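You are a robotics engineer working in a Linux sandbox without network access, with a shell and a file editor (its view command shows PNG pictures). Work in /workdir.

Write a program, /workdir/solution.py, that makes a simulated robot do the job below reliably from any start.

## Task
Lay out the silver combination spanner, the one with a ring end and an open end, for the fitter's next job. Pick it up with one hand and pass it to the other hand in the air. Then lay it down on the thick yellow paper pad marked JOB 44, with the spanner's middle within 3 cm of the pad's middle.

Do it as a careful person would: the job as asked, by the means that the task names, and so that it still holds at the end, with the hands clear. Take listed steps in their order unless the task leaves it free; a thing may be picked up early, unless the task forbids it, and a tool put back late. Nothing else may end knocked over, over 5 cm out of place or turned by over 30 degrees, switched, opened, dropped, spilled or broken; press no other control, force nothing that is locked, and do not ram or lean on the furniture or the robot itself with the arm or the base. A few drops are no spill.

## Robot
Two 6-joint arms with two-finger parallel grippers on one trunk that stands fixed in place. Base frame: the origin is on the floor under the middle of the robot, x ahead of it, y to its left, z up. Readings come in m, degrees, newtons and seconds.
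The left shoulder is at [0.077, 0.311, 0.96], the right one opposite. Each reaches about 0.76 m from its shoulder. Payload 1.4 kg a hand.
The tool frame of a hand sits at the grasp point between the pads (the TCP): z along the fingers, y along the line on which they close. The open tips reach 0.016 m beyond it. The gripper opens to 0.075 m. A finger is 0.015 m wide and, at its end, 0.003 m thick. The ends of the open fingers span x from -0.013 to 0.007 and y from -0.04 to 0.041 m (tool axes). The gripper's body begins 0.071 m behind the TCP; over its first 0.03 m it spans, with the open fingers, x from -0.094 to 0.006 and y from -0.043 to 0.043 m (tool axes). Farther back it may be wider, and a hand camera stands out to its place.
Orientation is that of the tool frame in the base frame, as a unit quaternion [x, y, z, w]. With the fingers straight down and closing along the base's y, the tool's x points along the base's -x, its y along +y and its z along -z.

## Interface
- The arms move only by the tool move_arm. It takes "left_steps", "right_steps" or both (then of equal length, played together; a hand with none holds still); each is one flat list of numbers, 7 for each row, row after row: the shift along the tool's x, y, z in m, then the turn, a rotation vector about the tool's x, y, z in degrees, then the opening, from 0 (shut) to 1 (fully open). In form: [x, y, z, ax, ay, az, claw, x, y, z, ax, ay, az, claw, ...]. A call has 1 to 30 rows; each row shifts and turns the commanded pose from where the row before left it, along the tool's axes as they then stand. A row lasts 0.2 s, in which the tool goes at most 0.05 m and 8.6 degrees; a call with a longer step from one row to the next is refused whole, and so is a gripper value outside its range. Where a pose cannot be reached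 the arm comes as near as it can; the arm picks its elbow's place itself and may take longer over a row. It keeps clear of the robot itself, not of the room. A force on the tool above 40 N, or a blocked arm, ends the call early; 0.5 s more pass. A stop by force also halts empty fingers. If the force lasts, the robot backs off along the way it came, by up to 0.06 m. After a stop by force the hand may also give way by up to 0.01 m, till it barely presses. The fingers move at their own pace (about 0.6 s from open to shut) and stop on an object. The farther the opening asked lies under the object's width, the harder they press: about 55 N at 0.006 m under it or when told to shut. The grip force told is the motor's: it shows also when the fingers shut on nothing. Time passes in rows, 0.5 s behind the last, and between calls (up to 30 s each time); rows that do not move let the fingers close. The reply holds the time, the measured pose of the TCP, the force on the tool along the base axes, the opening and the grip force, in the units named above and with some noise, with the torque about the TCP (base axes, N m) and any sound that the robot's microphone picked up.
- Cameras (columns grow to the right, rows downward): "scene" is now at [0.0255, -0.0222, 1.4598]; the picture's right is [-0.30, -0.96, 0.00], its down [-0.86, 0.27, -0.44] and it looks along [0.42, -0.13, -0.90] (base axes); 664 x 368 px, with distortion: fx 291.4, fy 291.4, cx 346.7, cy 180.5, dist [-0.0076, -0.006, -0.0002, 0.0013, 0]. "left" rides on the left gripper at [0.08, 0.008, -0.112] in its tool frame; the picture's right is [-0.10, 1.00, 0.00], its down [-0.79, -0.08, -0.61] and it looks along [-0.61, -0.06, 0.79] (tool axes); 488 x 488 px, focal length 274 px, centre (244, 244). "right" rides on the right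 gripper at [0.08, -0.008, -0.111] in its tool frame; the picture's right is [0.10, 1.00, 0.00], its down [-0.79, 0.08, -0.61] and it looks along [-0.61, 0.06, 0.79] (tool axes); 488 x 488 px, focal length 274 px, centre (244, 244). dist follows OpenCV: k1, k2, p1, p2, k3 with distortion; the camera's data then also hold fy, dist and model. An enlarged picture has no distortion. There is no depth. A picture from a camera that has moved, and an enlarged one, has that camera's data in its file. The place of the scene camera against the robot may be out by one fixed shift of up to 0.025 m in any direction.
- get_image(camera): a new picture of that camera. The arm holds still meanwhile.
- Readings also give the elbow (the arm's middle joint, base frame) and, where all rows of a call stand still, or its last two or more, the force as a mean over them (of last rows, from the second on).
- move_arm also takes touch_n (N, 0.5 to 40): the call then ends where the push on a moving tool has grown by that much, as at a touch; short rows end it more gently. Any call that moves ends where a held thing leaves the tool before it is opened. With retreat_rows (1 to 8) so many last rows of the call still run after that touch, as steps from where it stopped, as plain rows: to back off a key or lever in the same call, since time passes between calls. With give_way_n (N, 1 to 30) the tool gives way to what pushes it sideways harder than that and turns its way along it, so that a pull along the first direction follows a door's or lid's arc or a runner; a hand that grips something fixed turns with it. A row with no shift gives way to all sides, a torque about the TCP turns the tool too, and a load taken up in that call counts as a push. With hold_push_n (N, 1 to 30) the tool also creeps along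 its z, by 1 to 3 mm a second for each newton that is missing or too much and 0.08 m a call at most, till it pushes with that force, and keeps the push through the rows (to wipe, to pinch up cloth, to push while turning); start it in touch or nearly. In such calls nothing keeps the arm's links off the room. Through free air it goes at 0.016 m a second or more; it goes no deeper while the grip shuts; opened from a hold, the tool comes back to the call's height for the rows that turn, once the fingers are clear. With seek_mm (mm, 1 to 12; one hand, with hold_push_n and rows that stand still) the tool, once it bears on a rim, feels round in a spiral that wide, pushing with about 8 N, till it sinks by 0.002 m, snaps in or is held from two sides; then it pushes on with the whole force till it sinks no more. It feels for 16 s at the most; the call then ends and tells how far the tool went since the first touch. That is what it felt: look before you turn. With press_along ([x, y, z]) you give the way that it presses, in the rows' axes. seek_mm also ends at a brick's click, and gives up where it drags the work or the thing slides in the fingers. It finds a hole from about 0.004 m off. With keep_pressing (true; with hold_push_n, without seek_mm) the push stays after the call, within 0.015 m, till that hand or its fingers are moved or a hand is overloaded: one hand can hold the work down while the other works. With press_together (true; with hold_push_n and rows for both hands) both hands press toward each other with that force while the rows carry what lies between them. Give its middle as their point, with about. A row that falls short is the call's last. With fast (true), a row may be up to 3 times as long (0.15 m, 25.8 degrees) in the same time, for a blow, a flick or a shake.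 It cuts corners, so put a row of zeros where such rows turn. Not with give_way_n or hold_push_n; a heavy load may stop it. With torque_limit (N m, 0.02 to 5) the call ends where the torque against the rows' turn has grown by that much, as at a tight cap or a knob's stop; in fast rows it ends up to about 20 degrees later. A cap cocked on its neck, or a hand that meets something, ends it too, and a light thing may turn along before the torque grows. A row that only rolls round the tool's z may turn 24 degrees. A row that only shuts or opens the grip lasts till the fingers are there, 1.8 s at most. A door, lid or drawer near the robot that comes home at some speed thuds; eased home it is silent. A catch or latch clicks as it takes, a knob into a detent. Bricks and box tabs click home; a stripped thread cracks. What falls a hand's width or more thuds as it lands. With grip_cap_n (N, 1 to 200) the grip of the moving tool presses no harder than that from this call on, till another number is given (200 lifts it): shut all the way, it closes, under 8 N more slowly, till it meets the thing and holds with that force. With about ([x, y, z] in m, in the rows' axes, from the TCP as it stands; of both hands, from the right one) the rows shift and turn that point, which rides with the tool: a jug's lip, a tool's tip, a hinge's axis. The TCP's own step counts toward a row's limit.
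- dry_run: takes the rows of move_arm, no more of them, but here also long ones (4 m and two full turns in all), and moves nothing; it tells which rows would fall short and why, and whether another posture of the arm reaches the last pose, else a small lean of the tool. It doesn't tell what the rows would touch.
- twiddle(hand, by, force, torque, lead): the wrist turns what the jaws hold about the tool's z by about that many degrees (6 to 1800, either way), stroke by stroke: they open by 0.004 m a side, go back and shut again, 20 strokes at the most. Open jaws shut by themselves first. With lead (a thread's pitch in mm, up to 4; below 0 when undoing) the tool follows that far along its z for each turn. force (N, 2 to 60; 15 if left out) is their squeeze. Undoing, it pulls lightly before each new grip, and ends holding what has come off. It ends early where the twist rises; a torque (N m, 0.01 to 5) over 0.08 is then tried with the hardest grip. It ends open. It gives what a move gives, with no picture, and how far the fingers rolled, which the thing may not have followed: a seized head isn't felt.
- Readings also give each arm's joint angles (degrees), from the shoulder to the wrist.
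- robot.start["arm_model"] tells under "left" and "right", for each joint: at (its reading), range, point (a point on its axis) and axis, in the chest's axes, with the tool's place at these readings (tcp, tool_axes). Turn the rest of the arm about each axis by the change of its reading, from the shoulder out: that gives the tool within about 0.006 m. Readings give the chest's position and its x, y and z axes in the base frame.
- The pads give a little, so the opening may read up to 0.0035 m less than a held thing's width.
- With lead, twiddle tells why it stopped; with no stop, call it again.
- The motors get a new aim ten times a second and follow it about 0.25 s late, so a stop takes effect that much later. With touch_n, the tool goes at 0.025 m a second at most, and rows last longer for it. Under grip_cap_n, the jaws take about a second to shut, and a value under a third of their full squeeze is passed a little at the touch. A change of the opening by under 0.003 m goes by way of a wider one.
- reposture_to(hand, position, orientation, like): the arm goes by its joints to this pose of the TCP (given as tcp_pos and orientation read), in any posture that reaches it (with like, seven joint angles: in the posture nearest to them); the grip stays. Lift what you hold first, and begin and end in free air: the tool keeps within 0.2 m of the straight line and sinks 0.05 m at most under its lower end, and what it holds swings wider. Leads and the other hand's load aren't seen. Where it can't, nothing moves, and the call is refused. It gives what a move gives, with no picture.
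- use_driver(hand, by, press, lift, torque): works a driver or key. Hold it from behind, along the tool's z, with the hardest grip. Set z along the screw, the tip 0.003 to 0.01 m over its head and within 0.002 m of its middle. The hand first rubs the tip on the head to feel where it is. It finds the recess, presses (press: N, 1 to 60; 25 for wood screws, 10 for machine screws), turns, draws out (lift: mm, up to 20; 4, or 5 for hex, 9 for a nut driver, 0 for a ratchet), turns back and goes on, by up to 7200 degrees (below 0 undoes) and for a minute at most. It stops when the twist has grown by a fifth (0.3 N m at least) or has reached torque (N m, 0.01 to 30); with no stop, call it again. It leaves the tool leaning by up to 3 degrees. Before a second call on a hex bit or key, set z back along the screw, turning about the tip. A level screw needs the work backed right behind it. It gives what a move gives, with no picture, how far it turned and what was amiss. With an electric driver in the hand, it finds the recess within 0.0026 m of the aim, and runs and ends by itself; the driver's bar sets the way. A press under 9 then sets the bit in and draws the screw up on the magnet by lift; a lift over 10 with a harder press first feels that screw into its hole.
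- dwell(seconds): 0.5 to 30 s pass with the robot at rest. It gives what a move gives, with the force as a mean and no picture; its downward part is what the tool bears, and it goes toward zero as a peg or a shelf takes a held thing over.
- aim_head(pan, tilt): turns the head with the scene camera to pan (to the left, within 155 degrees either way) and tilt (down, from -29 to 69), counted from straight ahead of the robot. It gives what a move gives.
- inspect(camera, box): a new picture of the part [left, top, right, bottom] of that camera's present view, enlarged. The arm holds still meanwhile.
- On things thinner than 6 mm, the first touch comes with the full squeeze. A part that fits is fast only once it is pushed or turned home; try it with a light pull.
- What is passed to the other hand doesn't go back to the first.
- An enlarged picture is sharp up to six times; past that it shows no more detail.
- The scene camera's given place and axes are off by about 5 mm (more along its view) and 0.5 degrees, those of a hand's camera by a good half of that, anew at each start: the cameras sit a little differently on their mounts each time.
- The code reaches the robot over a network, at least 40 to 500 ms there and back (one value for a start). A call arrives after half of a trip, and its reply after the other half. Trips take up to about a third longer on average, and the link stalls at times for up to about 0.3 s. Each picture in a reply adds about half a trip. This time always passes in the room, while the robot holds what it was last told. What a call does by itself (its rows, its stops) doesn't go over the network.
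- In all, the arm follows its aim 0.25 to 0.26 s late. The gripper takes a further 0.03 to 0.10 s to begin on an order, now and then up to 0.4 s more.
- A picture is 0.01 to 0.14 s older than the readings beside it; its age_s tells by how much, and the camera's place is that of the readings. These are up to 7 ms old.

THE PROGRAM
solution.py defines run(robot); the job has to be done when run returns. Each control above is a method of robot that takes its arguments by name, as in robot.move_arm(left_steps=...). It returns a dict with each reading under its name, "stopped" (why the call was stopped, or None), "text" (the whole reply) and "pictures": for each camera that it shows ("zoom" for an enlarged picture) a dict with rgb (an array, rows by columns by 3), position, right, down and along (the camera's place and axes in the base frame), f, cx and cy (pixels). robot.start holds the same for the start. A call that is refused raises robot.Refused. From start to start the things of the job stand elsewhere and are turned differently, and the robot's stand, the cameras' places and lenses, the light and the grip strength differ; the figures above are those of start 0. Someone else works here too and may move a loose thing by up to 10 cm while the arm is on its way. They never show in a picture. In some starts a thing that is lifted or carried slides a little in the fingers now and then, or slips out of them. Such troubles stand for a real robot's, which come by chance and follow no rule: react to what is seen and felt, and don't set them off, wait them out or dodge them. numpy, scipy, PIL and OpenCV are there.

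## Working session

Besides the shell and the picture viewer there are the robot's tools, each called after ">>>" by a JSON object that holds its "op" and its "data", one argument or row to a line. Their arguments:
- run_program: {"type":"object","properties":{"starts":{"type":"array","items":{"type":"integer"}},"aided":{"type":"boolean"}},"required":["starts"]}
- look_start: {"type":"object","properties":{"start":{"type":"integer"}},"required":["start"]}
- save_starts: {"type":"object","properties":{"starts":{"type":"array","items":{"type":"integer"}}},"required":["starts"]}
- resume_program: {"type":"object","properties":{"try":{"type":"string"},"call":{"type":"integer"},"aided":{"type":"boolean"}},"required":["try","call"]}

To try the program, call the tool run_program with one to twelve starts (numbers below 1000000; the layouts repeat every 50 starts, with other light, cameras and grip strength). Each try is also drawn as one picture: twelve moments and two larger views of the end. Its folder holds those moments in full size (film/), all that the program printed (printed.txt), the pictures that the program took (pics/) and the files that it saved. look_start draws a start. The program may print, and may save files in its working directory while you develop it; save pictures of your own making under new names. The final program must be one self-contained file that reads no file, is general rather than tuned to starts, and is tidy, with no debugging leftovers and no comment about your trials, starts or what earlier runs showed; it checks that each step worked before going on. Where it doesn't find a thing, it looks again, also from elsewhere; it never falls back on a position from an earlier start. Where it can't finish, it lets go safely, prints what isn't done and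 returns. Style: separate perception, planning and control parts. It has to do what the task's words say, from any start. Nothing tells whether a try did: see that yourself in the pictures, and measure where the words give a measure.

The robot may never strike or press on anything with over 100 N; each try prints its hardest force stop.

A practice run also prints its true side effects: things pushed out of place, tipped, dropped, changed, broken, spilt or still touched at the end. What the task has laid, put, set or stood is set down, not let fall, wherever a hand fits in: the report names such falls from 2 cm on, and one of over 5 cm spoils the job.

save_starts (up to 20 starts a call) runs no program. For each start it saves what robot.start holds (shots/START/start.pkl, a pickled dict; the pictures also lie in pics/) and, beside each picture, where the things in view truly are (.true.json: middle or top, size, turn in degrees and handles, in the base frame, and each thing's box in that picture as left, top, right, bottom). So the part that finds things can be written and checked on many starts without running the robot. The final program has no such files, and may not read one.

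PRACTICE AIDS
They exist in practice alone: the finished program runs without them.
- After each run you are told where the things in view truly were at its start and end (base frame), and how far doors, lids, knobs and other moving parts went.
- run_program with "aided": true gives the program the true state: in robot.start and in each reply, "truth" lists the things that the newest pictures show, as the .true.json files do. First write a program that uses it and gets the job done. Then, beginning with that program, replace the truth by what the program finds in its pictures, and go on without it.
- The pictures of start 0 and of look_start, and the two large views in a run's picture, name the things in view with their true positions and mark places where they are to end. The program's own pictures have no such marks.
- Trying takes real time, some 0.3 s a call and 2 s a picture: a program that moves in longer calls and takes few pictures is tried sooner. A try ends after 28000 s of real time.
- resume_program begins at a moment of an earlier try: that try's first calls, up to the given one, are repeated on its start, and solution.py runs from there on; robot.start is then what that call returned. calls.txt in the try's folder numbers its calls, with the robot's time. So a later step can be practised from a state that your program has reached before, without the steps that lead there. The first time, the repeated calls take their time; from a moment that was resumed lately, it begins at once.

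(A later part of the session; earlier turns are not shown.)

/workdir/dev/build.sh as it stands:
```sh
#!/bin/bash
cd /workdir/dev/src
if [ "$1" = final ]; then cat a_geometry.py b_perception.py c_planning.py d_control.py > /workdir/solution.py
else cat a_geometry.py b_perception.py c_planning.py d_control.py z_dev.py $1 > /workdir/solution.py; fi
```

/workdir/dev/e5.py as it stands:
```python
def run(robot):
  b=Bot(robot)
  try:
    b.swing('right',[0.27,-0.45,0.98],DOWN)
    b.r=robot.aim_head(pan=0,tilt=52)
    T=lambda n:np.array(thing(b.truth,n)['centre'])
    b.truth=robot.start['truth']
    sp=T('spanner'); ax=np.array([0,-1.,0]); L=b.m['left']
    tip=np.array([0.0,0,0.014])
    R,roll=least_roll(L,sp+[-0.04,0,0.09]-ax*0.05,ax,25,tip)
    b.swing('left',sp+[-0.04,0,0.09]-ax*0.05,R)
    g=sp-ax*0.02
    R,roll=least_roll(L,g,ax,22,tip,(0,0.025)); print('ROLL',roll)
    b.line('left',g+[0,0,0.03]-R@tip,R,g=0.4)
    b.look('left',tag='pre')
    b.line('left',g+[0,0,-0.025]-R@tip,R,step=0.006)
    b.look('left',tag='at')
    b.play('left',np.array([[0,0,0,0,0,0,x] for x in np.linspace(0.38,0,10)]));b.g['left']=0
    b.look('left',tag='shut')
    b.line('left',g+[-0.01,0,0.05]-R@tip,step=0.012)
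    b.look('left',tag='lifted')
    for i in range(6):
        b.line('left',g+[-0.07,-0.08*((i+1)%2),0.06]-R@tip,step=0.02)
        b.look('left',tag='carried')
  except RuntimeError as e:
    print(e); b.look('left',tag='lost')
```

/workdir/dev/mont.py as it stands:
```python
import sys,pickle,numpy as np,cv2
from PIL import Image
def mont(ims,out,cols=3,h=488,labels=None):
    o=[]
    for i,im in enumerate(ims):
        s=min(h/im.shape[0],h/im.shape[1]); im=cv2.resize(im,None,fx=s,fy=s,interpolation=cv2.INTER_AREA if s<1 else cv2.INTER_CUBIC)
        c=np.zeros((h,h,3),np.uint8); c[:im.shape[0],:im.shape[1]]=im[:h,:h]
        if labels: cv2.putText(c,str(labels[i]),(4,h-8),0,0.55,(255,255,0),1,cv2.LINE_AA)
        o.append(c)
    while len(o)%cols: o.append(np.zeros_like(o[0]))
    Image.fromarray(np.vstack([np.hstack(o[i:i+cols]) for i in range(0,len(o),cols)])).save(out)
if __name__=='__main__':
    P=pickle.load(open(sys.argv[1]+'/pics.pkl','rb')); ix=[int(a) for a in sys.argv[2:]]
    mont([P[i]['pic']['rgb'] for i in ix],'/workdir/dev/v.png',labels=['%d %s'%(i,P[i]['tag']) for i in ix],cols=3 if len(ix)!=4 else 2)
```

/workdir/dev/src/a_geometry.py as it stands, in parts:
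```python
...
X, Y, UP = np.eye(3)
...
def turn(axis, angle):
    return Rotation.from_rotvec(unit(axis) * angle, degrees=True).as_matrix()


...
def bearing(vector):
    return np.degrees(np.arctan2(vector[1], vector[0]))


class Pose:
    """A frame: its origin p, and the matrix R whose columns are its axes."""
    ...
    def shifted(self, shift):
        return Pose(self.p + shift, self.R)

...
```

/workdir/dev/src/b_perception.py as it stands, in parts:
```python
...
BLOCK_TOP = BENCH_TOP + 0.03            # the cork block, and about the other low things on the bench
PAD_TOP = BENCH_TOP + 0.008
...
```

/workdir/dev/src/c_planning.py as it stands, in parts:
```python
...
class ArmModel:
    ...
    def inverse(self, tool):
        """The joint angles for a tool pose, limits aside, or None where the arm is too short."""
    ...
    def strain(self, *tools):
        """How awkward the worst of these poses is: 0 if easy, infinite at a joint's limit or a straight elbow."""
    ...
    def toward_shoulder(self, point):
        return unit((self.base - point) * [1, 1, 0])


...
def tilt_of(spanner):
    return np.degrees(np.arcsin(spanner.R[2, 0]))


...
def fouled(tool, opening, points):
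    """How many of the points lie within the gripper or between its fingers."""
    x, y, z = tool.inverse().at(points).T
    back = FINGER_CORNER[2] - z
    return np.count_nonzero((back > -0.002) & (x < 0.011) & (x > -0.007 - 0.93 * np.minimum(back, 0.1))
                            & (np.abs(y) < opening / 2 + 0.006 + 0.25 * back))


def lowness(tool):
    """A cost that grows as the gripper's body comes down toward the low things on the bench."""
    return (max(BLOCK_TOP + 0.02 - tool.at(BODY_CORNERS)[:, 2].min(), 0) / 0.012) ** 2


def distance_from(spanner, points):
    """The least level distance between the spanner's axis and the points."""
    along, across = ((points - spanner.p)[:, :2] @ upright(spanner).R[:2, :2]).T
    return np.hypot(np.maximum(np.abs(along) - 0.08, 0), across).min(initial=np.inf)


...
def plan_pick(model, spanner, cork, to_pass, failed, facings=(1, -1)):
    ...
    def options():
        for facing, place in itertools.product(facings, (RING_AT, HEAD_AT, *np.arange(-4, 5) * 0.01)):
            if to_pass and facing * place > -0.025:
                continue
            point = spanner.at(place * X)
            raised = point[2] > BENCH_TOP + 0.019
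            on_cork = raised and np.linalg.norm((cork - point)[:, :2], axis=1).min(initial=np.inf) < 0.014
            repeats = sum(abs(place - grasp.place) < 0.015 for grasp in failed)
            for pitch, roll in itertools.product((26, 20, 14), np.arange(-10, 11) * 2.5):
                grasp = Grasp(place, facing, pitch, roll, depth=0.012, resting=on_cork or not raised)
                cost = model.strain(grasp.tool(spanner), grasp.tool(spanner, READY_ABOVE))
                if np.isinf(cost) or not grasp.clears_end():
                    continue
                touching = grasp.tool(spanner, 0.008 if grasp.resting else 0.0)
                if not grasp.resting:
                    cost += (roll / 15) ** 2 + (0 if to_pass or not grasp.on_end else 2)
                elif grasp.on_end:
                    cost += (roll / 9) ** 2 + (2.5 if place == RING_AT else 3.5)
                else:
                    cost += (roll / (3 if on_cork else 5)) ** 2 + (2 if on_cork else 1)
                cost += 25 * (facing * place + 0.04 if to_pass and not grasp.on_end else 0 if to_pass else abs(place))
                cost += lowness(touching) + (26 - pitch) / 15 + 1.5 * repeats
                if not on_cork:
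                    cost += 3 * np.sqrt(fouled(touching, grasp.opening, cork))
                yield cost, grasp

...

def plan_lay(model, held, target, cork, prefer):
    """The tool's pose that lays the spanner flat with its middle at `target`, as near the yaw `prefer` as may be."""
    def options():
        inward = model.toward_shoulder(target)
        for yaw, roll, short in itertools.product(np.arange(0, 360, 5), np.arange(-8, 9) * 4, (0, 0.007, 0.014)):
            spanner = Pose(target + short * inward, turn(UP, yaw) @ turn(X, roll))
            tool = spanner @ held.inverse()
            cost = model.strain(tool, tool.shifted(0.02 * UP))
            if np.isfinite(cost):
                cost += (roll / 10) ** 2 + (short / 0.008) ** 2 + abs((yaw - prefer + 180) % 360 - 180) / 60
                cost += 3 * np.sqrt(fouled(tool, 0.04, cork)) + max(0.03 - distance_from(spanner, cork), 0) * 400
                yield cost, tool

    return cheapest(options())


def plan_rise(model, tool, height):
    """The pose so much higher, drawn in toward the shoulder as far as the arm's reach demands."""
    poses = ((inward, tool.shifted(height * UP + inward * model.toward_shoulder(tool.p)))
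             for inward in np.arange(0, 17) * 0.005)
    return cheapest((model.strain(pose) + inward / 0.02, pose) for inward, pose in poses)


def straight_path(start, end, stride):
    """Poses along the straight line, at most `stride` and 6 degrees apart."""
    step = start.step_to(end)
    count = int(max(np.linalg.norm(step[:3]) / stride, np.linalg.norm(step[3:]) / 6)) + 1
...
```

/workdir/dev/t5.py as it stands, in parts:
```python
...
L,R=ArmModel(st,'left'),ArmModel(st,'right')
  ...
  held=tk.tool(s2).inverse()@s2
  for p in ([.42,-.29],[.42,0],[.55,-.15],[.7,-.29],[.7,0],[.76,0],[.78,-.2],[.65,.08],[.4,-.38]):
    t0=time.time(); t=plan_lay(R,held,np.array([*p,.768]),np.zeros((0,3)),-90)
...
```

```bash
cd /workdir/dev && python3 - <<'E'
p='src/c_planning.py'; s=open(p).read()
a=s.index('def plan_lay'); b=s.index('def plan_rise')
s=s[:a]+'''def plan_lay(model, held, target, cork, prefer):
    """The tool's pose that lays the spanner with its middle at `target`, as near the yaw `prefer` as may be.

    Far out, the hand gains reach by rolling the spanner, tilting its free end down and stopping a little short.
    """
    ways = sorted(((roll / 12) ** 2 + (tilt / 5) ** 2 + (short / 0.007) ** 2, roll, tilt, short) for roll, tilt, short
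                  in itertools.product(np.arange(-12, 13) * 4, (0, 5, 10), (0, 0.006, 0.012, 0.018)))
    best_cost, best = np.inf, None
    for awkwardness, roll, tilt, short in ways:
        if awkwardness > best_cost:
            break
        middle = target + short * model.toward_shoulder(target)
        attitude = turn(X, roll) @ turn(Y, tilt * np.sign(held.R[0, 0]))
        for yaw in np.arange(0, 360, 5):
            spanner = Pose(middle, turn(UP, yaw) @ attitude)
            tool = spanner @ held.inverse()
            cost = awkwardness + model.strain(tool, tool.shifted(0.02 * UP))
            if cost < best_cost:
                cost += abs((yaw - prefer + 180) % 360 - 180) / 60 + 4 * lowness(tool, PAD_TOP)
                cost += 3 * np.sqrt(fouled(tool, 0.04, cork)) + max(0.03 - distance_from(spanner, cork), 0) * 400
            if cost < best_cost:
                best_cost, best = cost, tool
    return best


'''+s[b:]
s=s.replace('''def lowness(tool):
    """A cost that grows as the gripper's body comes down toward the low things on the bench."""
    return (max(BLOCK_TOP + 0.02 - tool.at''','''def lowness(tool, level):
    """A cost that grows as the gripper's body comes down toward this level."""
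    return (max(level + 0.02 - tool.at''').replace("lowness(touching)","lowness(touching, BLOCK_TOP)")
open(p,'w').write(s)
E
cat > src/z_dev.py <<'E'


# ---- development recorder
import pickle, builtins, traceback, time as _time
np.set_printoptions(precision=3,suppress=True,linewidth=200)
_out=open('out.txt','w')
def log(*a): builtins.print(*a,file=_out,flush=True)
def print(*a):
    builtins.print(*a); log('>>>',*a)
_S={'truth':{}, 'n':0,'t':0}
def _T(name):
    t=_S['truth'].get(name)
    return '' if not t else ' | true %s y%.0f t%s'%(np.array(t['centre']),t.get('yaw',0),t.get('tilt'))
def _P(p): return 'None' if p is None else '%s y%.1f t%.1f up%.2f'%(p.p,bearing(p.R[:,0]),tilt_of(p),p.R[2,2])
def _F(d): return ' '.join('%s%.2f'%(k[0],v) for k,v in d.items())
class Recorder:
    def __init__(s,robot):
        s._r=robot; s.start=robot.start; s.Refused=robot.Refused; s.calls=[('start',{},robot.start)]
    def __getattr__(s,name):
        def f(**k):
            r=getattr(s._r,name)(**k); s.calls.append((name,k,r)); n=len(s.calls)-1
            if r.get('truth'):
                tr=r['truth']; tr=tr['things'] if isinstance(tr,dict) else tr
                _S['truth']={t['name']:t for t in tr}
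            if name=='move_arm':
                side='left' if 'left_steps' in k else 'right'
                log('#%d t%.1f %s rows%d'%(n,r['time'],side,len(k[side+'_steps'])//7),np.array(r[side+'_tcp_pos']),'w%.4f'%r[side+'_grip_width'],'F',np.round(r[side+'_wrist_force']),np.round(r[side+'_joint angles']),r['stopped'] or '',r.get('sound') or '')
            else: log('#%d'%n,name,k)
            return r
        return f
def _wrap(name,fmt):
    fn=globals()[name]
    def w(*a,**k):
        t0=_time.process_time(); r=fn(*a,**k); log('   ',name,fmt(r,a),'(%.1fs)'%(_time.process_time()-t0)); return r
    globals()[name]=w
_sig=lambda r: 'None' if r is None else _P(r.pose)+' whole%d shown %s sup %s'%(r.whole,_F(r.shown),_F(r.support))
_G=lambda g,a: 'None' if g is None else 'place %.3f f%d p%d r%.1f rest%d'%(g.place,g.facing,g.pitch,g.roll,g.resting)
_wrap('find_spanner',lambda r,a:_sig(r)+_T('spanner'))
_wrap('track_spanner',lambda r,a:_P(r)+_T('spanner'))
_wrap('find_pad',lambda r,a:_sig(r)+_T('job card pad'))
_wrap('plan_pick',_G); _wrap('plan_take',_G)
_wrap('plan_offer',lambda r,a:'None' if r is None else _P(r@a[2]))
_wrap('plan_lay',lambda r,a:'None' if r is None else _P(r@a[1])+' tcp %s'%r.p)
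_run=run
def run(robot):
    rec=Recorder(robot)
    try: _run(rec)
    except Exception: builtins.print(traceback.format_exc()[-1200:]); log(traceback.format_exc())
    finally: pickle.dump(rec.calls,open('calls.pkl','wb'))
E
sed -i 's/\[.76,0\],/[.671,-.022],[.74,-.05],[.74,0],/' t5.py; python3 t5.py | tail -11; ./build.sh
```

```text
[0.42, -0.29] [ 0.42  -0.29   0.768] -90 -0.0 [-17.  44. 103.  41.  65.  71.] [0.   0.   0.05] 0.797 0.0s
[0.42, 0] [0.42  0.    0.768] -80 -0.0 [ 25.  48.  95.  30.  65. 107.] [0.   0.   0.05] 0.797 0.0s
[0.55, -0.15] [ 0.55  -0.15   0.768] -90 -0.0 [ 3. 64. 63. 52. 64. 94.] [0.   0.   0.05] 0.797 0.0s
[0.7, -0.29] [ 0.7   -0.29   0.768] -120 16.0 [ -8.  76.  42.  38.  72. 112.] [0.   0.   0.05] 0.784 0.3s
[0.7, 0] [ 0.695 -0.003  0.768] -103 32.0 [ 21.  83.  30.  29.  87. 116.] [-0.009 -0.004  0.05 ] 0.779 1.5s
[0.671, -0.022] [ 0.666 -0.024  0.768] -97 24.0 [ 18.  78.  36.  36.  79. 111.] [-0.005 -0.002  0.05 ] 0.787 0.6s
[0.74, -0.05] [ 0.729 -0.054  0.768] -108 36.0 [ 16.  85.  29.  26.  89. 115.] [-0.009 -0.003  0.05 ] 0.775 1.9s
[0.74, 0] [ 0.724 -0.007  0.768] -107 44.0 [ 22.  84.  32.  18.  97. 113.] [-0.005 -0.002  0.05 ] 0.774 2.0s
[0.78, -0.2] [ 0.768 -0.202  0.768] -121 40.0 [  5.  83.  32.  22.  94. 113.] [-0.005 -0.001  0.05 ] 0.779 1.9s
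[0.65, 0.08] [0.645 0.077 0.768] -93 32.0 [ 28.  81.  34.  28.  85. 113.] [-0.004 -0.003  0.05 ] 0.779 1.3s
[0.4, -0.38] [ 0.4   -0.38   0.768] -90 -0.0 [-31.  48.  94.  51.  68.  57.] [0.   0.   0.05] 0.797 0.0s
```

>>> {"op": "run_program", "data": {
  "starts": [5],
  "aided": true
}}

```text
start 5: the program ran to its end; ended at 117 s after 50 calls; force stops 0; side effects: none; picture: runs/010_start5/film.png
truly, at the start (base frame, m): spanner middle [0.58, 0.15, 0.792], turned -90.0 degrees; job card pad middle [0.577, -0.122, 0.764], turned 129.0 degrees; sponge middle [0.5, 0.77, 0.776]
truly, at the end (base frame, m): spanner middle [0.588, -0.122, 0.77], turned -96.0 degrees; job card pad middle [0.592, -0.115, 0.764], turned 135.0 degrees; sponge middle [0.5, 0.77, 0.776]; nut driver middle [0.657, 0.43, 0.775], turned -90.0 degrees
truly, parts that move: gauge slider slides from 0 (shut) to 98 (open) mm: 0 at the start, 0 to 0 on the way, 0 at the end
The spanner's middle lies 1.0 cm from the pad's.
Done: the spanner was passed from the left hand to the right and lies on the pad.
```

```bash
cd /workdir; cat runs/010_start5/out.txt
```

```text
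#1 t3.5 right rows14 [ 0.268 -0.45   0.979] w0.0749 F [ 2. -2.  1.] [-31.   5.   0. 100.  76.  90. -30.]  
#2 aim_head {'pan': 0, 'tilt': 52}
#3 get_image {'camera': 'scene'}
#4 inspect {'camera': 'scene', 'box': [216, 104, 500, 261]}
    find_pad [ 0.564 -0.126  0.771] y128.1 t-0.6 up1.00 whole1 shown f1.00 l1.00 r1.00 t1.00 sup f1.00 l1.00 r1.00 t1.00 | true [ 0.577 -0.122  0.764] y129 t0 (1.0s)
#5 inspect {'camera': 'scene', 'box': [237, 149, 360, 217]}
    find_spanner [0.564 0.146 0.798] y-89.6 t-1.5 up1.00 whole1 shown h1.00 r1.00 s1.00 sup h0.75 r0.93 s0.77 | true [0.58  0.15  0.792] y-90 t2 (1.1s)
    plan_pick place -0.077 f1 p26 r0.0 rest0 (0.1s)
#6 t21.4 left rows17 [0.563 0.171 0.897] w0.0751 F [-1.  0.  0.] [ 2. 59.  0. 43. 76. 65. 92.]  
#7 get_image {'camera': 'left'}
    find_spanner [0.575 0.144 0.789] y-92.3 t-4.4 up1.00 whole1 shown h1.00 r1.00 s1.00 sup h0.87 r0.92 s1.00 | true [0.58  0.15  0.792] y-90 t2 (2.4s)
    plan_pick place -0.077 f1 p26 r2.5 rest0 (0.1s)
#8 t26.1 left rows7 [0.577 0.218 0.831] w0.0408 F [-4. -1.  1.] [-3. 68.  0. 40. 71. 64. 84.]  
#9 get_image {'camera': 'left'}
    track_spanner [0.579 0.148 0.789] y-92.6 t-0.0 up1.00 | true [0.58  0.15  0.792] y-90 t2 (0.7s)
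#10 t28.6 left rows3 [0.579 0.22  0.814] w0.0408 F [-7. -2.  1.] [-4. 71.  0. 39. 71. 64. 84.]  
#11 t30.3 left rows4 [0.583 0.224 0.792] w0.0408 F [-9. -1.  1.] [-4. 74.  0. 38. 68. 64. 82.]  
#12 t32.6 left rows7 [0.583 0.223 0.79 ] w0.0180 F [-1. -1.  1.] [-4. 74.  0. 39. 68. 64. 82.]  
#13 t34.4 left rows5 [0.573 0.223 0.821] w0.0180 F [ 1.  0. -2.] [-4. 70.  0. 40. 72. 64. 82.]  
    plan_take place 0.020 f-1 p26 r0.0 rest0 (0.0s)
    plan_offer [ 0.52  -0.02   0.835] y-90.0 t-0.0 up1.00 (0.2s)
#14 t38.2 left rows14 [0.517 0.059 0.825] w0.0180 F [ 3. -1. -0.] [ 16.  52.   0.  74.  45.  66. 107.]  
    plan_take place 0.020 f-1 p26 r0.0 rest0 (0.0s)
#15 t42.6 right rows18 [ 0.456 -0.077  0.911] w0.0749 F [-5. -1.  1.] [ 15.  32.   0.  87.  54.  64. 107.]  
#16 t44.6 right rows6 [ 0.52  -0.043  0.897] w0.0749 F [-7. -2. -1.] [ 17.  50.   0.  61.  61.  64. 109.]  
#17 get_image {'camera': 'right'}
    find_spanner [ 0.517 -0.009  0.827] y-86.0 t-4.2 up1.00 whole1 shown h1.00 r1.00 s1.00 sup h0.69 r0.85 s0.96 | true [ 0.518 -0.016  0.829] y-88 t3 (2.9s)
    plan_take place 0.030 f-1 p26 r0.0 rest0 (0.0s)
#18 t49.5 right rows3 [ 0.52  -0.043  0.875] w0.0410 F [-2. -2.  1.] [ 17.  53.   0.  60.  60.  64. 105.]  
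#19 t51.0 right rows3 [ 0.522 -0.042  0.858] w0.0410 F [2. 0. 1.] [ 17.  54.   0.  62.  57.  64. 105.]  
#20 t52.8 right rows5 [ 0.517 -0.044  0.831] w0.0410 F [-3. -1.  2.] [ 17.  56.   0.  65.  53.  65. 105.]  
#21 t54.0 right rows2 [ 0.518 -0.044  0.832] w0.0410 F [-7. -3.  0.] [ 17.  56.   0.  64.  53.  65. 105.]  
#22 t55.2 right rows2 [ 0.519 -0.043  0.833] w0.0410 F [-6. -2. -1.] [ 17.  56.   0.  64.  54.  65. 105.]  
#23 t58.1 right rows8 [ 0.518 -0.044  0.833] w0.0266 F [ 0. -1.  0.] [ 17.  56.   0.  64.  54.  65. 104.]  
#24 t59.5 right rows2 [ 0.518 -0.044  0.833] w0.0409 F [-1. -0.  0.] [ 17.  56.   0.  64.  54.  65. 104.]  
#25 t61.0 right rows3 [ 0.516 -0.045  0.847] w0.0409 F [ 1.  1. -2.] [ 17.  55.   0.  62.  58.  65. 104.]  
#26 t62.2 right rows2 [ 0.517 -0.045  0.847] w0.0409 F [ 4.  1. -0.] [ 17.  55.   0.  62.  57.  65. 104.]  
#27 t63.6 right rows3 [ 0.52  -0.043  0.841] w0.0409 F [4. 1. 1.] [ 17.  55.   0.  63.  55.  65. 104.]  
#28 t64.8 right rows2 [ 0.518 -0.043  0.836] w0.0409 F [ 4.  1. -1.] [ 17.  55.   0.  64.  54.  65. 105.]  
#29 t67.5 right rows8 [ 0.518 -0.043  0.835] w0.0258 F [2. 0. 0.] [ 17.  55.   0.  65.  54.  65. 105.]  
#30 t68.9 right rows2 [ 0.518 -0.043  0.835] w0.0408 F [ 3.  0. -1.] [ 17.  55.   0.  65.  54.  65. 105.]  
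#31 t70.3 right rows3 [ 0.516 -0.045  0.85 ] w0.0408 F [ 0.  0. -3.] [ 17.  55.   0.  62.  58.  65. 105.]  
#32 t71.5 right rows2 [ 0.517 -0.045  0.85 ] w0.0408 F [ 4.  1. -1.] [ 17.  55.   0.  62.  58.  65. 105.]  
#33 t72.9 right rows3 [ 0.52  -0.043  0.846] w0.0408 F [ 4.  1. -1.] [ 17.  55.   0.  64.  55.  65. 105.]  
#34 t74.1 right rows2 [ 0.519 -0.043  0.842] w0.0408 F [ 4.  1. -1.] [ 17.  55.   0.  64.  54.  65. 105.]  
#35 t76.8 right rows8 [ 0.517 -0.043  0.842] w0.0149 F [-8. -2. -0.] [ 17.  55.   0.  64.  55.  65. 104.]  
#36 t78.2 left rows2 [0.519 0.058 0.827] w0.0381 F [ 5. -1. -1.] [ 16.  51.   0.  75.  44.  67. 107.]  
#37 t80.0 left rows5 [0.514 0.098 0.855] w0.0381 F [ 4. -1. -1.] [ 11.  45.   0.  78.  48.  66. 102.]  
#38 t84.4 left rows18 [0.273 0.468 0.979] w0.0751 F [3. 0. 1.] [-33.   8.   0.  97.  76.  90. -33.]  
    plan_lay [ 0.564 -0.126  0.767] y-85.0 t0.0 up1.00 tcp [ 0.565 -0.16   0.774] (0.0s)
#39 t87.3 right rows10 [ 0.565 -0.161  0.824] w0.0149 F [-9.  0. -0.] [ 3. 68.  0. 43. 70. 65. 88.]  
#40 get_image {'camera': 'right'}
    find_pad [ 0.577 -0.119  0.767] y130.6 t-1.4 up1.00 whole1 shown f0.86 l0.67 r0.69 t0.53 sup f1.00 l1.00 r1.00 t1.00 | true [ 0.577 -0.122  0.764] y129 t0 (0.8s)
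    plan_lay [ 0.577 -0.119  0.766] y-90.0 t0.0 up1.00 tcp [ 0.575 -0.154  0.773] (0.0s)
#41 t90.2 right rows4 [ 0.574 -0.158  0.789] w0.0149 F [ 9.  0. -0.] [ 4. 70.  0. 47. 62. 65. 94.]  
#42 t91.4 right rows2 [ 0.574 -0.158  0.788] w0.0149 F [ 1. -1.  0.] [ 4. 70.  0. 47. 62. 65. 94.]  
#43 t92.8 right rows3 [ 0.579 -0.152  0.787] w0.0149 F [-8. -2.  3.] [ 4. 71.  0. 47. 60. 63. 94.]  
#44 get_image {'camera': 'right'}
    find_pad [ 0.577 -0.111  0.765] y133.5 t-1.8 up1.00 whole1 shown f0.75 l0.64 r1.00 t0.58 sup f1.00 l1.00 r1.00 t1.00 | true [ 0.58  -0.116  0.764] y131 t0 (0.7s)
#45 t95.3 right rows2 [ 0.579 -0.151  0.787] w0.0229 F [-7. -1.  4.] [ 4. 71.  0. 47. 60. 62. 94.]  
#46 t96.5 right rows2 [ 0.579 -0.15   0.788] w0.0391 F [ 8. -0.  0.] [ 4. 71.  0. 47. 60. 62. 94.]  
#47 t99.1 right rows9 [ 0.57  -0.151  0.861] w0.0391 F [ 3. -0. -1.] [ 4. 65.  0. 41. 73. 62. 94.]  
#48 t103.3 right rows17 [ 0.273 -0.45   0.98 ] w0.0749 F [ 3. -0.  1.] [-30.   6.   0.  99.  76.  90. -30.]  
#49 inspect {'camera': 'scene', 'box': [216, 104, 500, 261]}
    find_pad [ 0.579 -0.119  0.77 ] y134.5 t-0.5 up1.00 whole1 shown f1.00 l1.00 r1.00 t1.00 sup f0.87 l1.00 r1.00 t0.85 | true [ 0.592 -0.115  0.764] y135 t0 (1.5s)
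#50 inspect {'camera': 'scene', 'box': [322, 151, 447, 220]}
    find_spanner [ 0.563 -0.125  0.787] y-93.9 t-4.2 up1.00 whole1 shown h1.00 r1.00 s1.00 sup h0.65 r0.85 s0.83 | true [ 0.588 -0.122  0.77 ] y-96 t2 (1.6s)
>>> The spanner's middle lies 1.0 cm from the pad's.
>>> Done: the spanner was passed from the left hand to the right and lies on the pad.
```

View /workdir/runs/010_start5/film.png

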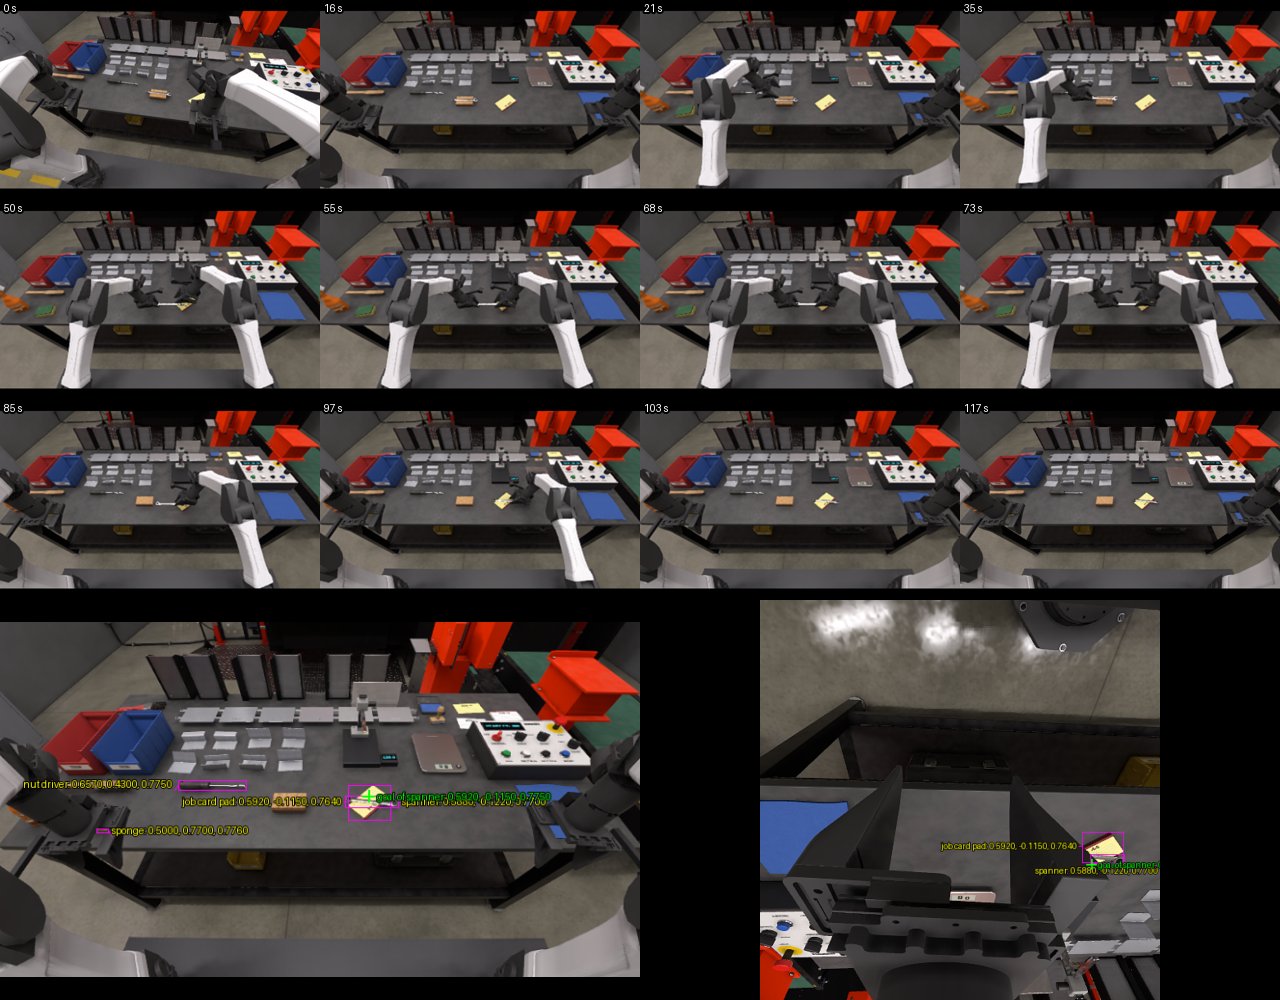

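```bash
cd /workdir; ls runs/010_start5/film runs/010_start5/pics; sed -n 1,200p dev/e5.py | grep -n -i -E "take|s2|pitch|depth" | head -30; python3 - <<'E'
import sys; sys.path.insert(0,'dev')
from mont import mont
from PIL import Image
import glob,numpy as np
f=sorted(glob.glob('runs/010_start5/film/*'))
im=Image.open(f[5]); print(im.size)
w,h=im.size
a=im.crop((int(w*.3),int(h*.2),int(w*.75),int(h*.65))).resize((1100,int(1100*h/w)),Image.LANCZOS); a.save('dev/v.png')
E
```

```text
runs/010_start5/film:
00_0s.png
01_16s.png
02_21s.png
03_35s.png
04_50s.png
05_55s.png
06_68s.png
07_73s.png
08_85s.png
09_97s.png
10_103s.png
11_117s.png

runs/010_start5/pics:
000_left.json
000_left.png
000_right.json
000_right.png
000_scene.json
000_scene.png
003_scene.json
003_scene.png
004_zoom.json
004_zoom.png
005_zoom.json
005_zoom.png
009_left.json
009_left.png
011_left.json
011_left.png
022_right.json
022_right.png
052_right.json
052_right.png
057_right.json
057_right.png
064_zoom.json
064_zoom.png
065_zoom.json
065_zoom.png
(640, 400)
```

View /workdir/dev/v.png

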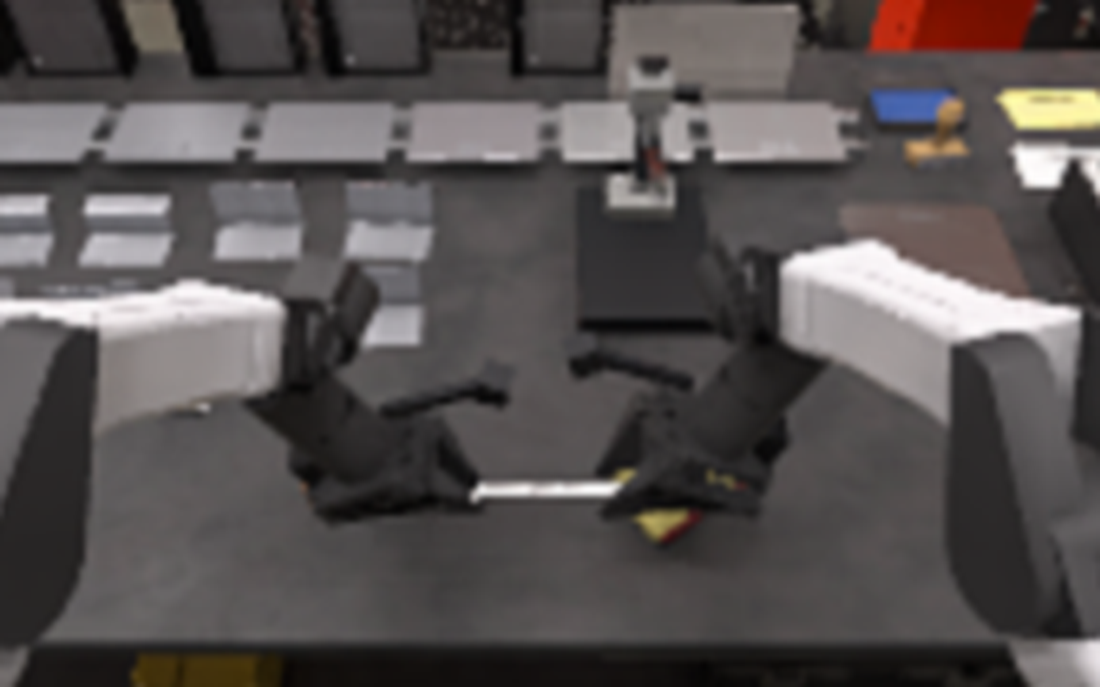

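```bash
cd /workdir; sed -n 1,400p runs/008_start5/solution.py | tail -75; grep -h -E "take|w0|grip" runs/008_start*/printed.txt | cut -c1-220 | head -60
```

```text
    return turn(axis,roll)@R@turn([0,1,0],pitch)

def least_roll(m,p,axis,pitch,tip,extra=(0,)):
    for roll in range(0,40):
        for sg in (1,-1):
            R=grasp_R(axis,pitch,sg*roll)
            qs=[m.inverse(p+UP*e-R@tip,R) for e in extra]
            if all(m.margin(q)>3 and q[2]>25 for q in qs): return R,sg*roll
    return None,99
def run(robot):
    b=Bot(robot)
    b.swing('right',[0.27,-0.45,0.98],DOWN)
    b.swing('left',[0.27,0.47,0.98],DOWN)
    b.r=robot.aim_head(pan=0,tilt=52)
    b.scene=b.look('scene',tag='survey')
    b.zoom_at([0.58,-0.05,0.77],130,'wide')
    T=lambda n:np.array(thing(b.truth,n)['centre'])
    def AX():
        y=np.radians(thing(b.truth,'spanner')['yaw']); return np.array([np.cos(y),np.sin(y),0])
    sp=T('spanner'); pad=T('job card pad')
    b.zoom_at(sp,55,'spanner')
    ax=AX(); L=b.m['left']
    tip=np.array([-0.003,0,0.006])
    R,roll=least_roll(L,sp+[-0.04,0,0.09]-ax*0.05,ax,25,tip)
    b.swing('left',sp+[-0.04,0,0.09]-ax*0.05,R)
    b.look('left',tag='hover'); b.look('left',[100,50,360,310],'hoverzoom')
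    sp=T('spanner'); ax=AX()
    g=sp-ax*0.077+[0,0,0.002]
    R,roll=least_roll(L,g,ax,20,tip,(0,0.035)); print('ROLL',roll)
    b.line('left',g+[0,0,0.035]-R@tip,R,g=0.45)
    b.settle('left',g+[0,0,0.035]-R@tip,R)
    b.look('left',tag='pre')
    b.line('left',b.cmd['left'][0]-[0,0,0.035],step=0.008)
    b.settle('left',g-R@tip,R)
    b.look('left',tag='at')
    b.grip('left',0.0)
    b.line('left',b.cmd['left'][0]+[-0.015,0,0.055],step=0.012)
    b.look('left',tag='lifted');b.zoom_at(g+[0,-0.05,0.03],60,'lifted')
    H=np.array([sp[0]-0.07,-0.02,0.83])
    RL=turn([0,1,0],0.4*roll)@R
    if L.margin(L.inverse(H-ax*0.077-RL@tip,RL))<1: H[1]+=0.03
    b.swing('left',H-ax*0.077-RL@tip,RL)
    b.look('left',tag='offered');b.zoom_at(H,60,'offered')
    c=T('spanner'); ax=AX()
    tipR=np.array([-0.002,0,0.006])
    RR,roll=least_roll(b.m['right'],c+ax*0.04,-ax,28,tipR,(0,0.04)); print('ROLLR',roll)
    gR=c+ax*0.04-RR@tipR
    b.swing('right',gR+ax*0.06+[-0.01,0,0.06],RR,g=0.6)
    b.look('right',tag='far')
    b.line('right',gR+ax*0.025+[0,0,0.03],RR)
    b.look('right',tag='near'); b.look('right',[110,30,390,310],'nearzoom')
    b.line('right',gR,RR,step=0.01);b.settle('right',gR,RR)
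    b.look('right',tag='at')
    b.grip('right',0.0)
    b.grip('left',0.5)
    b.line('left',b.cmd['left'][0]+[-0.02,0.05,0.06])
    b.look('right',tag='taken');b.zoom_at(c,60,'taken')
    b.swing('left',[0.27,0.47,0.98],DOWN)
    b.look('scene',tag='pad'); pad=T('job card pad')
    best=None
    for yaw in range(30,130,4):
        a=np.array([np.cos(np.radians(yaw)),np.sin(np.radians(yaw)),0])
        R,roll=least_roll(b.m['right'],pad+[0,0,0.008]-a*0.04,a,28,tipR,(0,0.05))
        if best is None or (abs(roll),abs(yaw-90))<best[0]: best=((abs(roll),abs(yaw-90)),R,a)
    _,RR,a=best; print('PLACE',best[0])
    P=pad+[0,0,0.008]-a*0.04-RR@tipR
    b.swing('right',P+[0,0,0.05],RR)
    b.look('right',tag='overpad');b.zoom_at(pad,70,'overpad')
    b.line('right',P+[0,0,-0.012],step=0.006)
    b.look('right',tag='down')
    b.grip('right',0.35)
    b.line('right',P+[-0.02,0,0.07])
    b.look('right',tag='left it')
    b.swing('right',[0.27,-0.45,0.98],DOWN)
    b.zoom_at(pad,55,'end')
grip 20.4 left p [0.581  0.1762 0.8011] q [ 2.8 71.8 38.  69.6 70.  93. ] F [-6.1, 0.2, 1.4] w 0.0181 53.7 None []
grip 37.2 right p [0.576  0.0673 0.8109] q [ 28.3  59.9  71.4   9.8  76.3 115.2] F [4.8, 0.6, 7.8] w 0.0048 54.1 None []
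grip 38.1 left p [0.5658 0.1768 0.8471] q [ 2.9 64.  42.8 73.3 70.1 93. ] F [1.3, 0.2, 0.3] w 0.0379 0.0 None []
   pic 15 right taken [{'centre': [0.581, 0.128, 0.798], 'yaw': -87.0, 'tilt': 63, 'foot_top_z': [0.781, 0.815]}]
   pic 16 scene taken [{'centre': [0.581, 0.128, 0.798], 'yaw': -87.0, 'tilt': 63, 'foot_top_z': [0.781, 0.815]}]
grip 23.6 left p [0.6267 0.1765 0.7933] q [ 2.7 72.9 38.5 55.9 70.6 92.8] F [7.4, 0.8, -0.5] w 0.0178 57.2 None []
grip 40.6 right p [ 0.5558 -0.0561  0.8126] q [ 14.3  65.   52.2  55.7  62.9 105.1] F [1.0, -0.5, 1.1] w 0.0152 56.9 None []
grip 42.2 left p [0.5557 0.0591 0.8242] q [ 16.8  58.1  59.6  51.2  73.3 107.1] F [-0.8, 0.2, 0.4] w 0.038 0.1 None []
   pic 15 right taken [{'centre': [0.557, -0.015, 0.808], 'yaw': -89.0, 'tilt': 14, 'foot_top_z': [0.783, 0.832]}]
   pic 16 scene taken [{'centre': [0.557, -0.015, 0.808], 'yaw': -89.0, 'tilt': 14, 'foot_top_z': [0.783, 0.832]}]
grip 57.5 right p [ 0.6794 -0.1394  0.7906] q [  5.4  78.4  33.8  43.1  67.2 112.4] F [0.1, -0.1, -0.8] w 0.0263 0.1 None []
grip 19.5 left p [0.5299 0.1761 0.7998] q [ 3.1 54.8 71.7 52.1 69.9 93.3] F [1.3, -0.7, 1.9] w 0.0179 50.8 None []
grip 33.4 right p [ 0.456  -0.0574  0.824 ] q [ 17.6  40.5  96.4  33.6  63.4 110. ] F [-0.8, -0.5, 1.9] w 0.0171 51.1 None []
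grip 35.3 left p [0.4559 0.0591 0.8276] q [ 20.   40.8  90.4  43.   71.7 111.4] F [-0.4, -0.6, 0.9] w 0.0371 0.0 None []
   pic 15 right taken [{'centre': [0.456, -0.017, 0.815], 'yaw': -89.0, 'tilt': 3, 'foot_top_z': [0.806, 0.823]}]
   pic 16 scene taken [{'centre': [0.456, -0.017, 0.815], 'yaw': -89.0, 'tilt': 3, 'foot_top_z': [0.806, 0.823]}]
grip 48.3 right p [ 0.4727 -0.1118  0.786 ] q [  9.3  46.5  96.8  29.9  60.6 100.6] F [-2.3, -1.0, 5.2] w 0.0258 0.1 None []
grip 21.0 left p [0.6301 0.1756 0.8016] q [ 2.7 73.  36.7 56.9 70.4 92.7] F [-2.8, 0.7, 0.5] w 0.019 50.8 None []
grip 25.8 left p [0.5798 0.1761 0.7992] q [ 2.8 70.5 40.9 67.6 70.  93.1] F [-8.9, 1.2, 0.2] w 0.0182 58.1 None []
grip 63.7 right p [ 0.4901 -0.5333  0.8323] q [-39.7  80.4  14.8  87.3  60.9  22.5] F [-0.8, -0.2, 1.6] w 0.0 41.2 None []
grip 64.9 left p [0.5097 0.055  0.8275] q [ 17.9  52.4  69.6  52.6  70.6 108.8] F [0.3, -0.3, 0.0] w 0.0381 0.1 None []
   pic 15 right taken [{'centre': [0.538, 0.053, 0.764], 'yaw': -92.0, 'tilt': 1, 'foot_top_z': [0.758, 0.769]}]
   pic 16 scene taken [{'centre': [0.538, 0.053, 0.764], 'yaw': -92.0, 'tilt': 1, 'foot_top_z': [0.758, 0.769]}]
grip 25.5 left p [0.5808 0.2261 0.8002] q [-2.7 72.9 35.9 72.4 70.1 86.9] F [-2.9, -0.5, 0.2] w 0.0178 54.1 None []
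grip 43.4 right p [ 0.5086 -0.0633  0.8249] q [ 14.9  51.4  75.7  45.9  63.  105.6] F [0.4, -0.6, 1.1] w 0.0272 53.7 None []
grip 45.1 left p [0.5078 0.0579 0.8261] q [ 18.   52.2  69.9  53.   71.5 108.8] F [-0.4, -0.5, -0.1] w 0.0367 0.1 None []
   pic 15 right taken [{'centre': [0.509, -0.023, 0.817], 'yaw': -89.0, 'tilt': 1, 'foot_top_z': [0.812, 0.822]}]
   pic 16 scene taken [{'centre': [0.509, -0.023, 0.817], 'yaw': -89.0, 'tilt': 1, 'foot_top_z': [0.812, 0.822]}]
grip 60.1 right p [ 0.583  -0.1616  0.7867] q [ 2.2 71.5 45.6 60.  61.5 92.7] F [-1.3, -0.5, 3.6] w 0.0278 13.6 None []
grip 26.8 left p [0.6297 0.1763 0.8023] q [ 2.7 72.8 36.8 57.2 70.7 92.9] F [7.1, 0.1, -0.1] w 0.0181 50.8 None []
grip 45.1 right p [ 0.557  -0.0564  0.8189] q [ 14.3  64.4  52.1  56.3  63.  106.1] F [-4.5, -2.1, 1.3] w 0.0275 51.3 None []
grip 46.4 left p [0.5566 0.0568 0.8267] q [ 16.9  57.8  59.8  50.8  73.3 107.4] F [6.7, -1.4, -1.0] w 0.0374 0.1 None []
   pic 15 right taken [{'centre': [0.557, -0.015, 0.814], 'yaw': -90.0, 'tilt': 8, 'foot_top_z': [0.806, 0.822]}]
   pic 16 scene taken [{'centre': [0.557, -0.015, 0.814], 'yaw': -90.0, 'tilt': 8, 'foot_top_z': [0.806, 0.822]}]
grip 62.5 right p [ 0.5949 -0.1254  0.7871] q [  6.2  71.8  45.2  55.8  62.1 101.8] F [6.5, 0.0, 1.6] w 0.0278 12.4 None []
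grip 29.9 left p [0.5785 0.1265 0.7964] q [ 8.2 72.3 38.  67.2 70.2 98.8] F [-1.9, -0.4, 0.3] w 0.0182 53.9 None []
grip 50.5 right p [ 0.507  -0.0584  0.8259] q [ 15.5  51.3  75.8  45.8  62.9 106.3] F [-3.9, -1.8, 0.6] w 0.0172 54.3 None []
grip 52.6 left p [0.5072 0.0582 0.8258] q [ 17.9  52.   70.4  52.7  71.4 108.8] F [-0.1, -1.1, 0.4] w 0.0371 0.0 None []
   pic 15 right taken [{'centre': [0.508, -0.018, 0.819], 'yaw': -89.0, 'tilt': 3, 'foot_top_z': [0.81, 0.827]}]
   pic 16 scene taken [{'centre': [0.508, -0.018, 0.819], 'yaw': -89.0, 'tilt': 3, 'foot_top_z': [0.81, 0.827]}]
grip 67.2 right p [ 0.4656 -0.0805  0.7877] q [ 13.5  45.5  98.9  25.5  60.6 105.4] F [-2.2, -0.1, 6.2] w 0.026 0.1 None []
grip 20.2 left p [0.5296 0.1764 0.7994] q [ 3.  55.1 71.1 52.8 69.9 93.2] F [-3.4, -0.6, 0.2] w 0.0181 53.9 None []
grip 33.0 right p [ 0.4616 -0.0593  0.8253] q [ 17.1  42.3  92.5  37.3  63.2 107.3] F [-1.2, -0.2, 2.0] w 0.0274 53.9 None []
grip 34.0 left p [0.4573 0.0576 0.8298] q [ 20.   40.7  90.1  43.   71.5 111.2] F [5.6, -1.7, -1.8] w 0.0372 0.2 None []
   pic 15 right taken [{'centre': [0.462, -0.018, 0.82], 'yaw': -88.0, 'tilt': 1, 'foot_top_z': [0.814, 0.826]}]
   pic 16 scene taken [{'centre': [0.462, -0.018, 0.82], 'yaw': -88.0, 'tilt': 1, 'foot_top_z': [0.814, 0.826]}]
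grip 45.5 right p [ 0.4966 -0.0877  0.781 ] q [ 12.1  51.7  87.2  33.2  61.9 103.7] F [-4.4, -0.7, 4.6] w 0.0284 13.8 None []
grip 25.3 left p [0.5827 0.2268 0.8062] q [-2.7 72.2 36.  72.3 70.2 87.2] F [-10.9, 0.0, 0.4] w 0.0 38.8 None []
```

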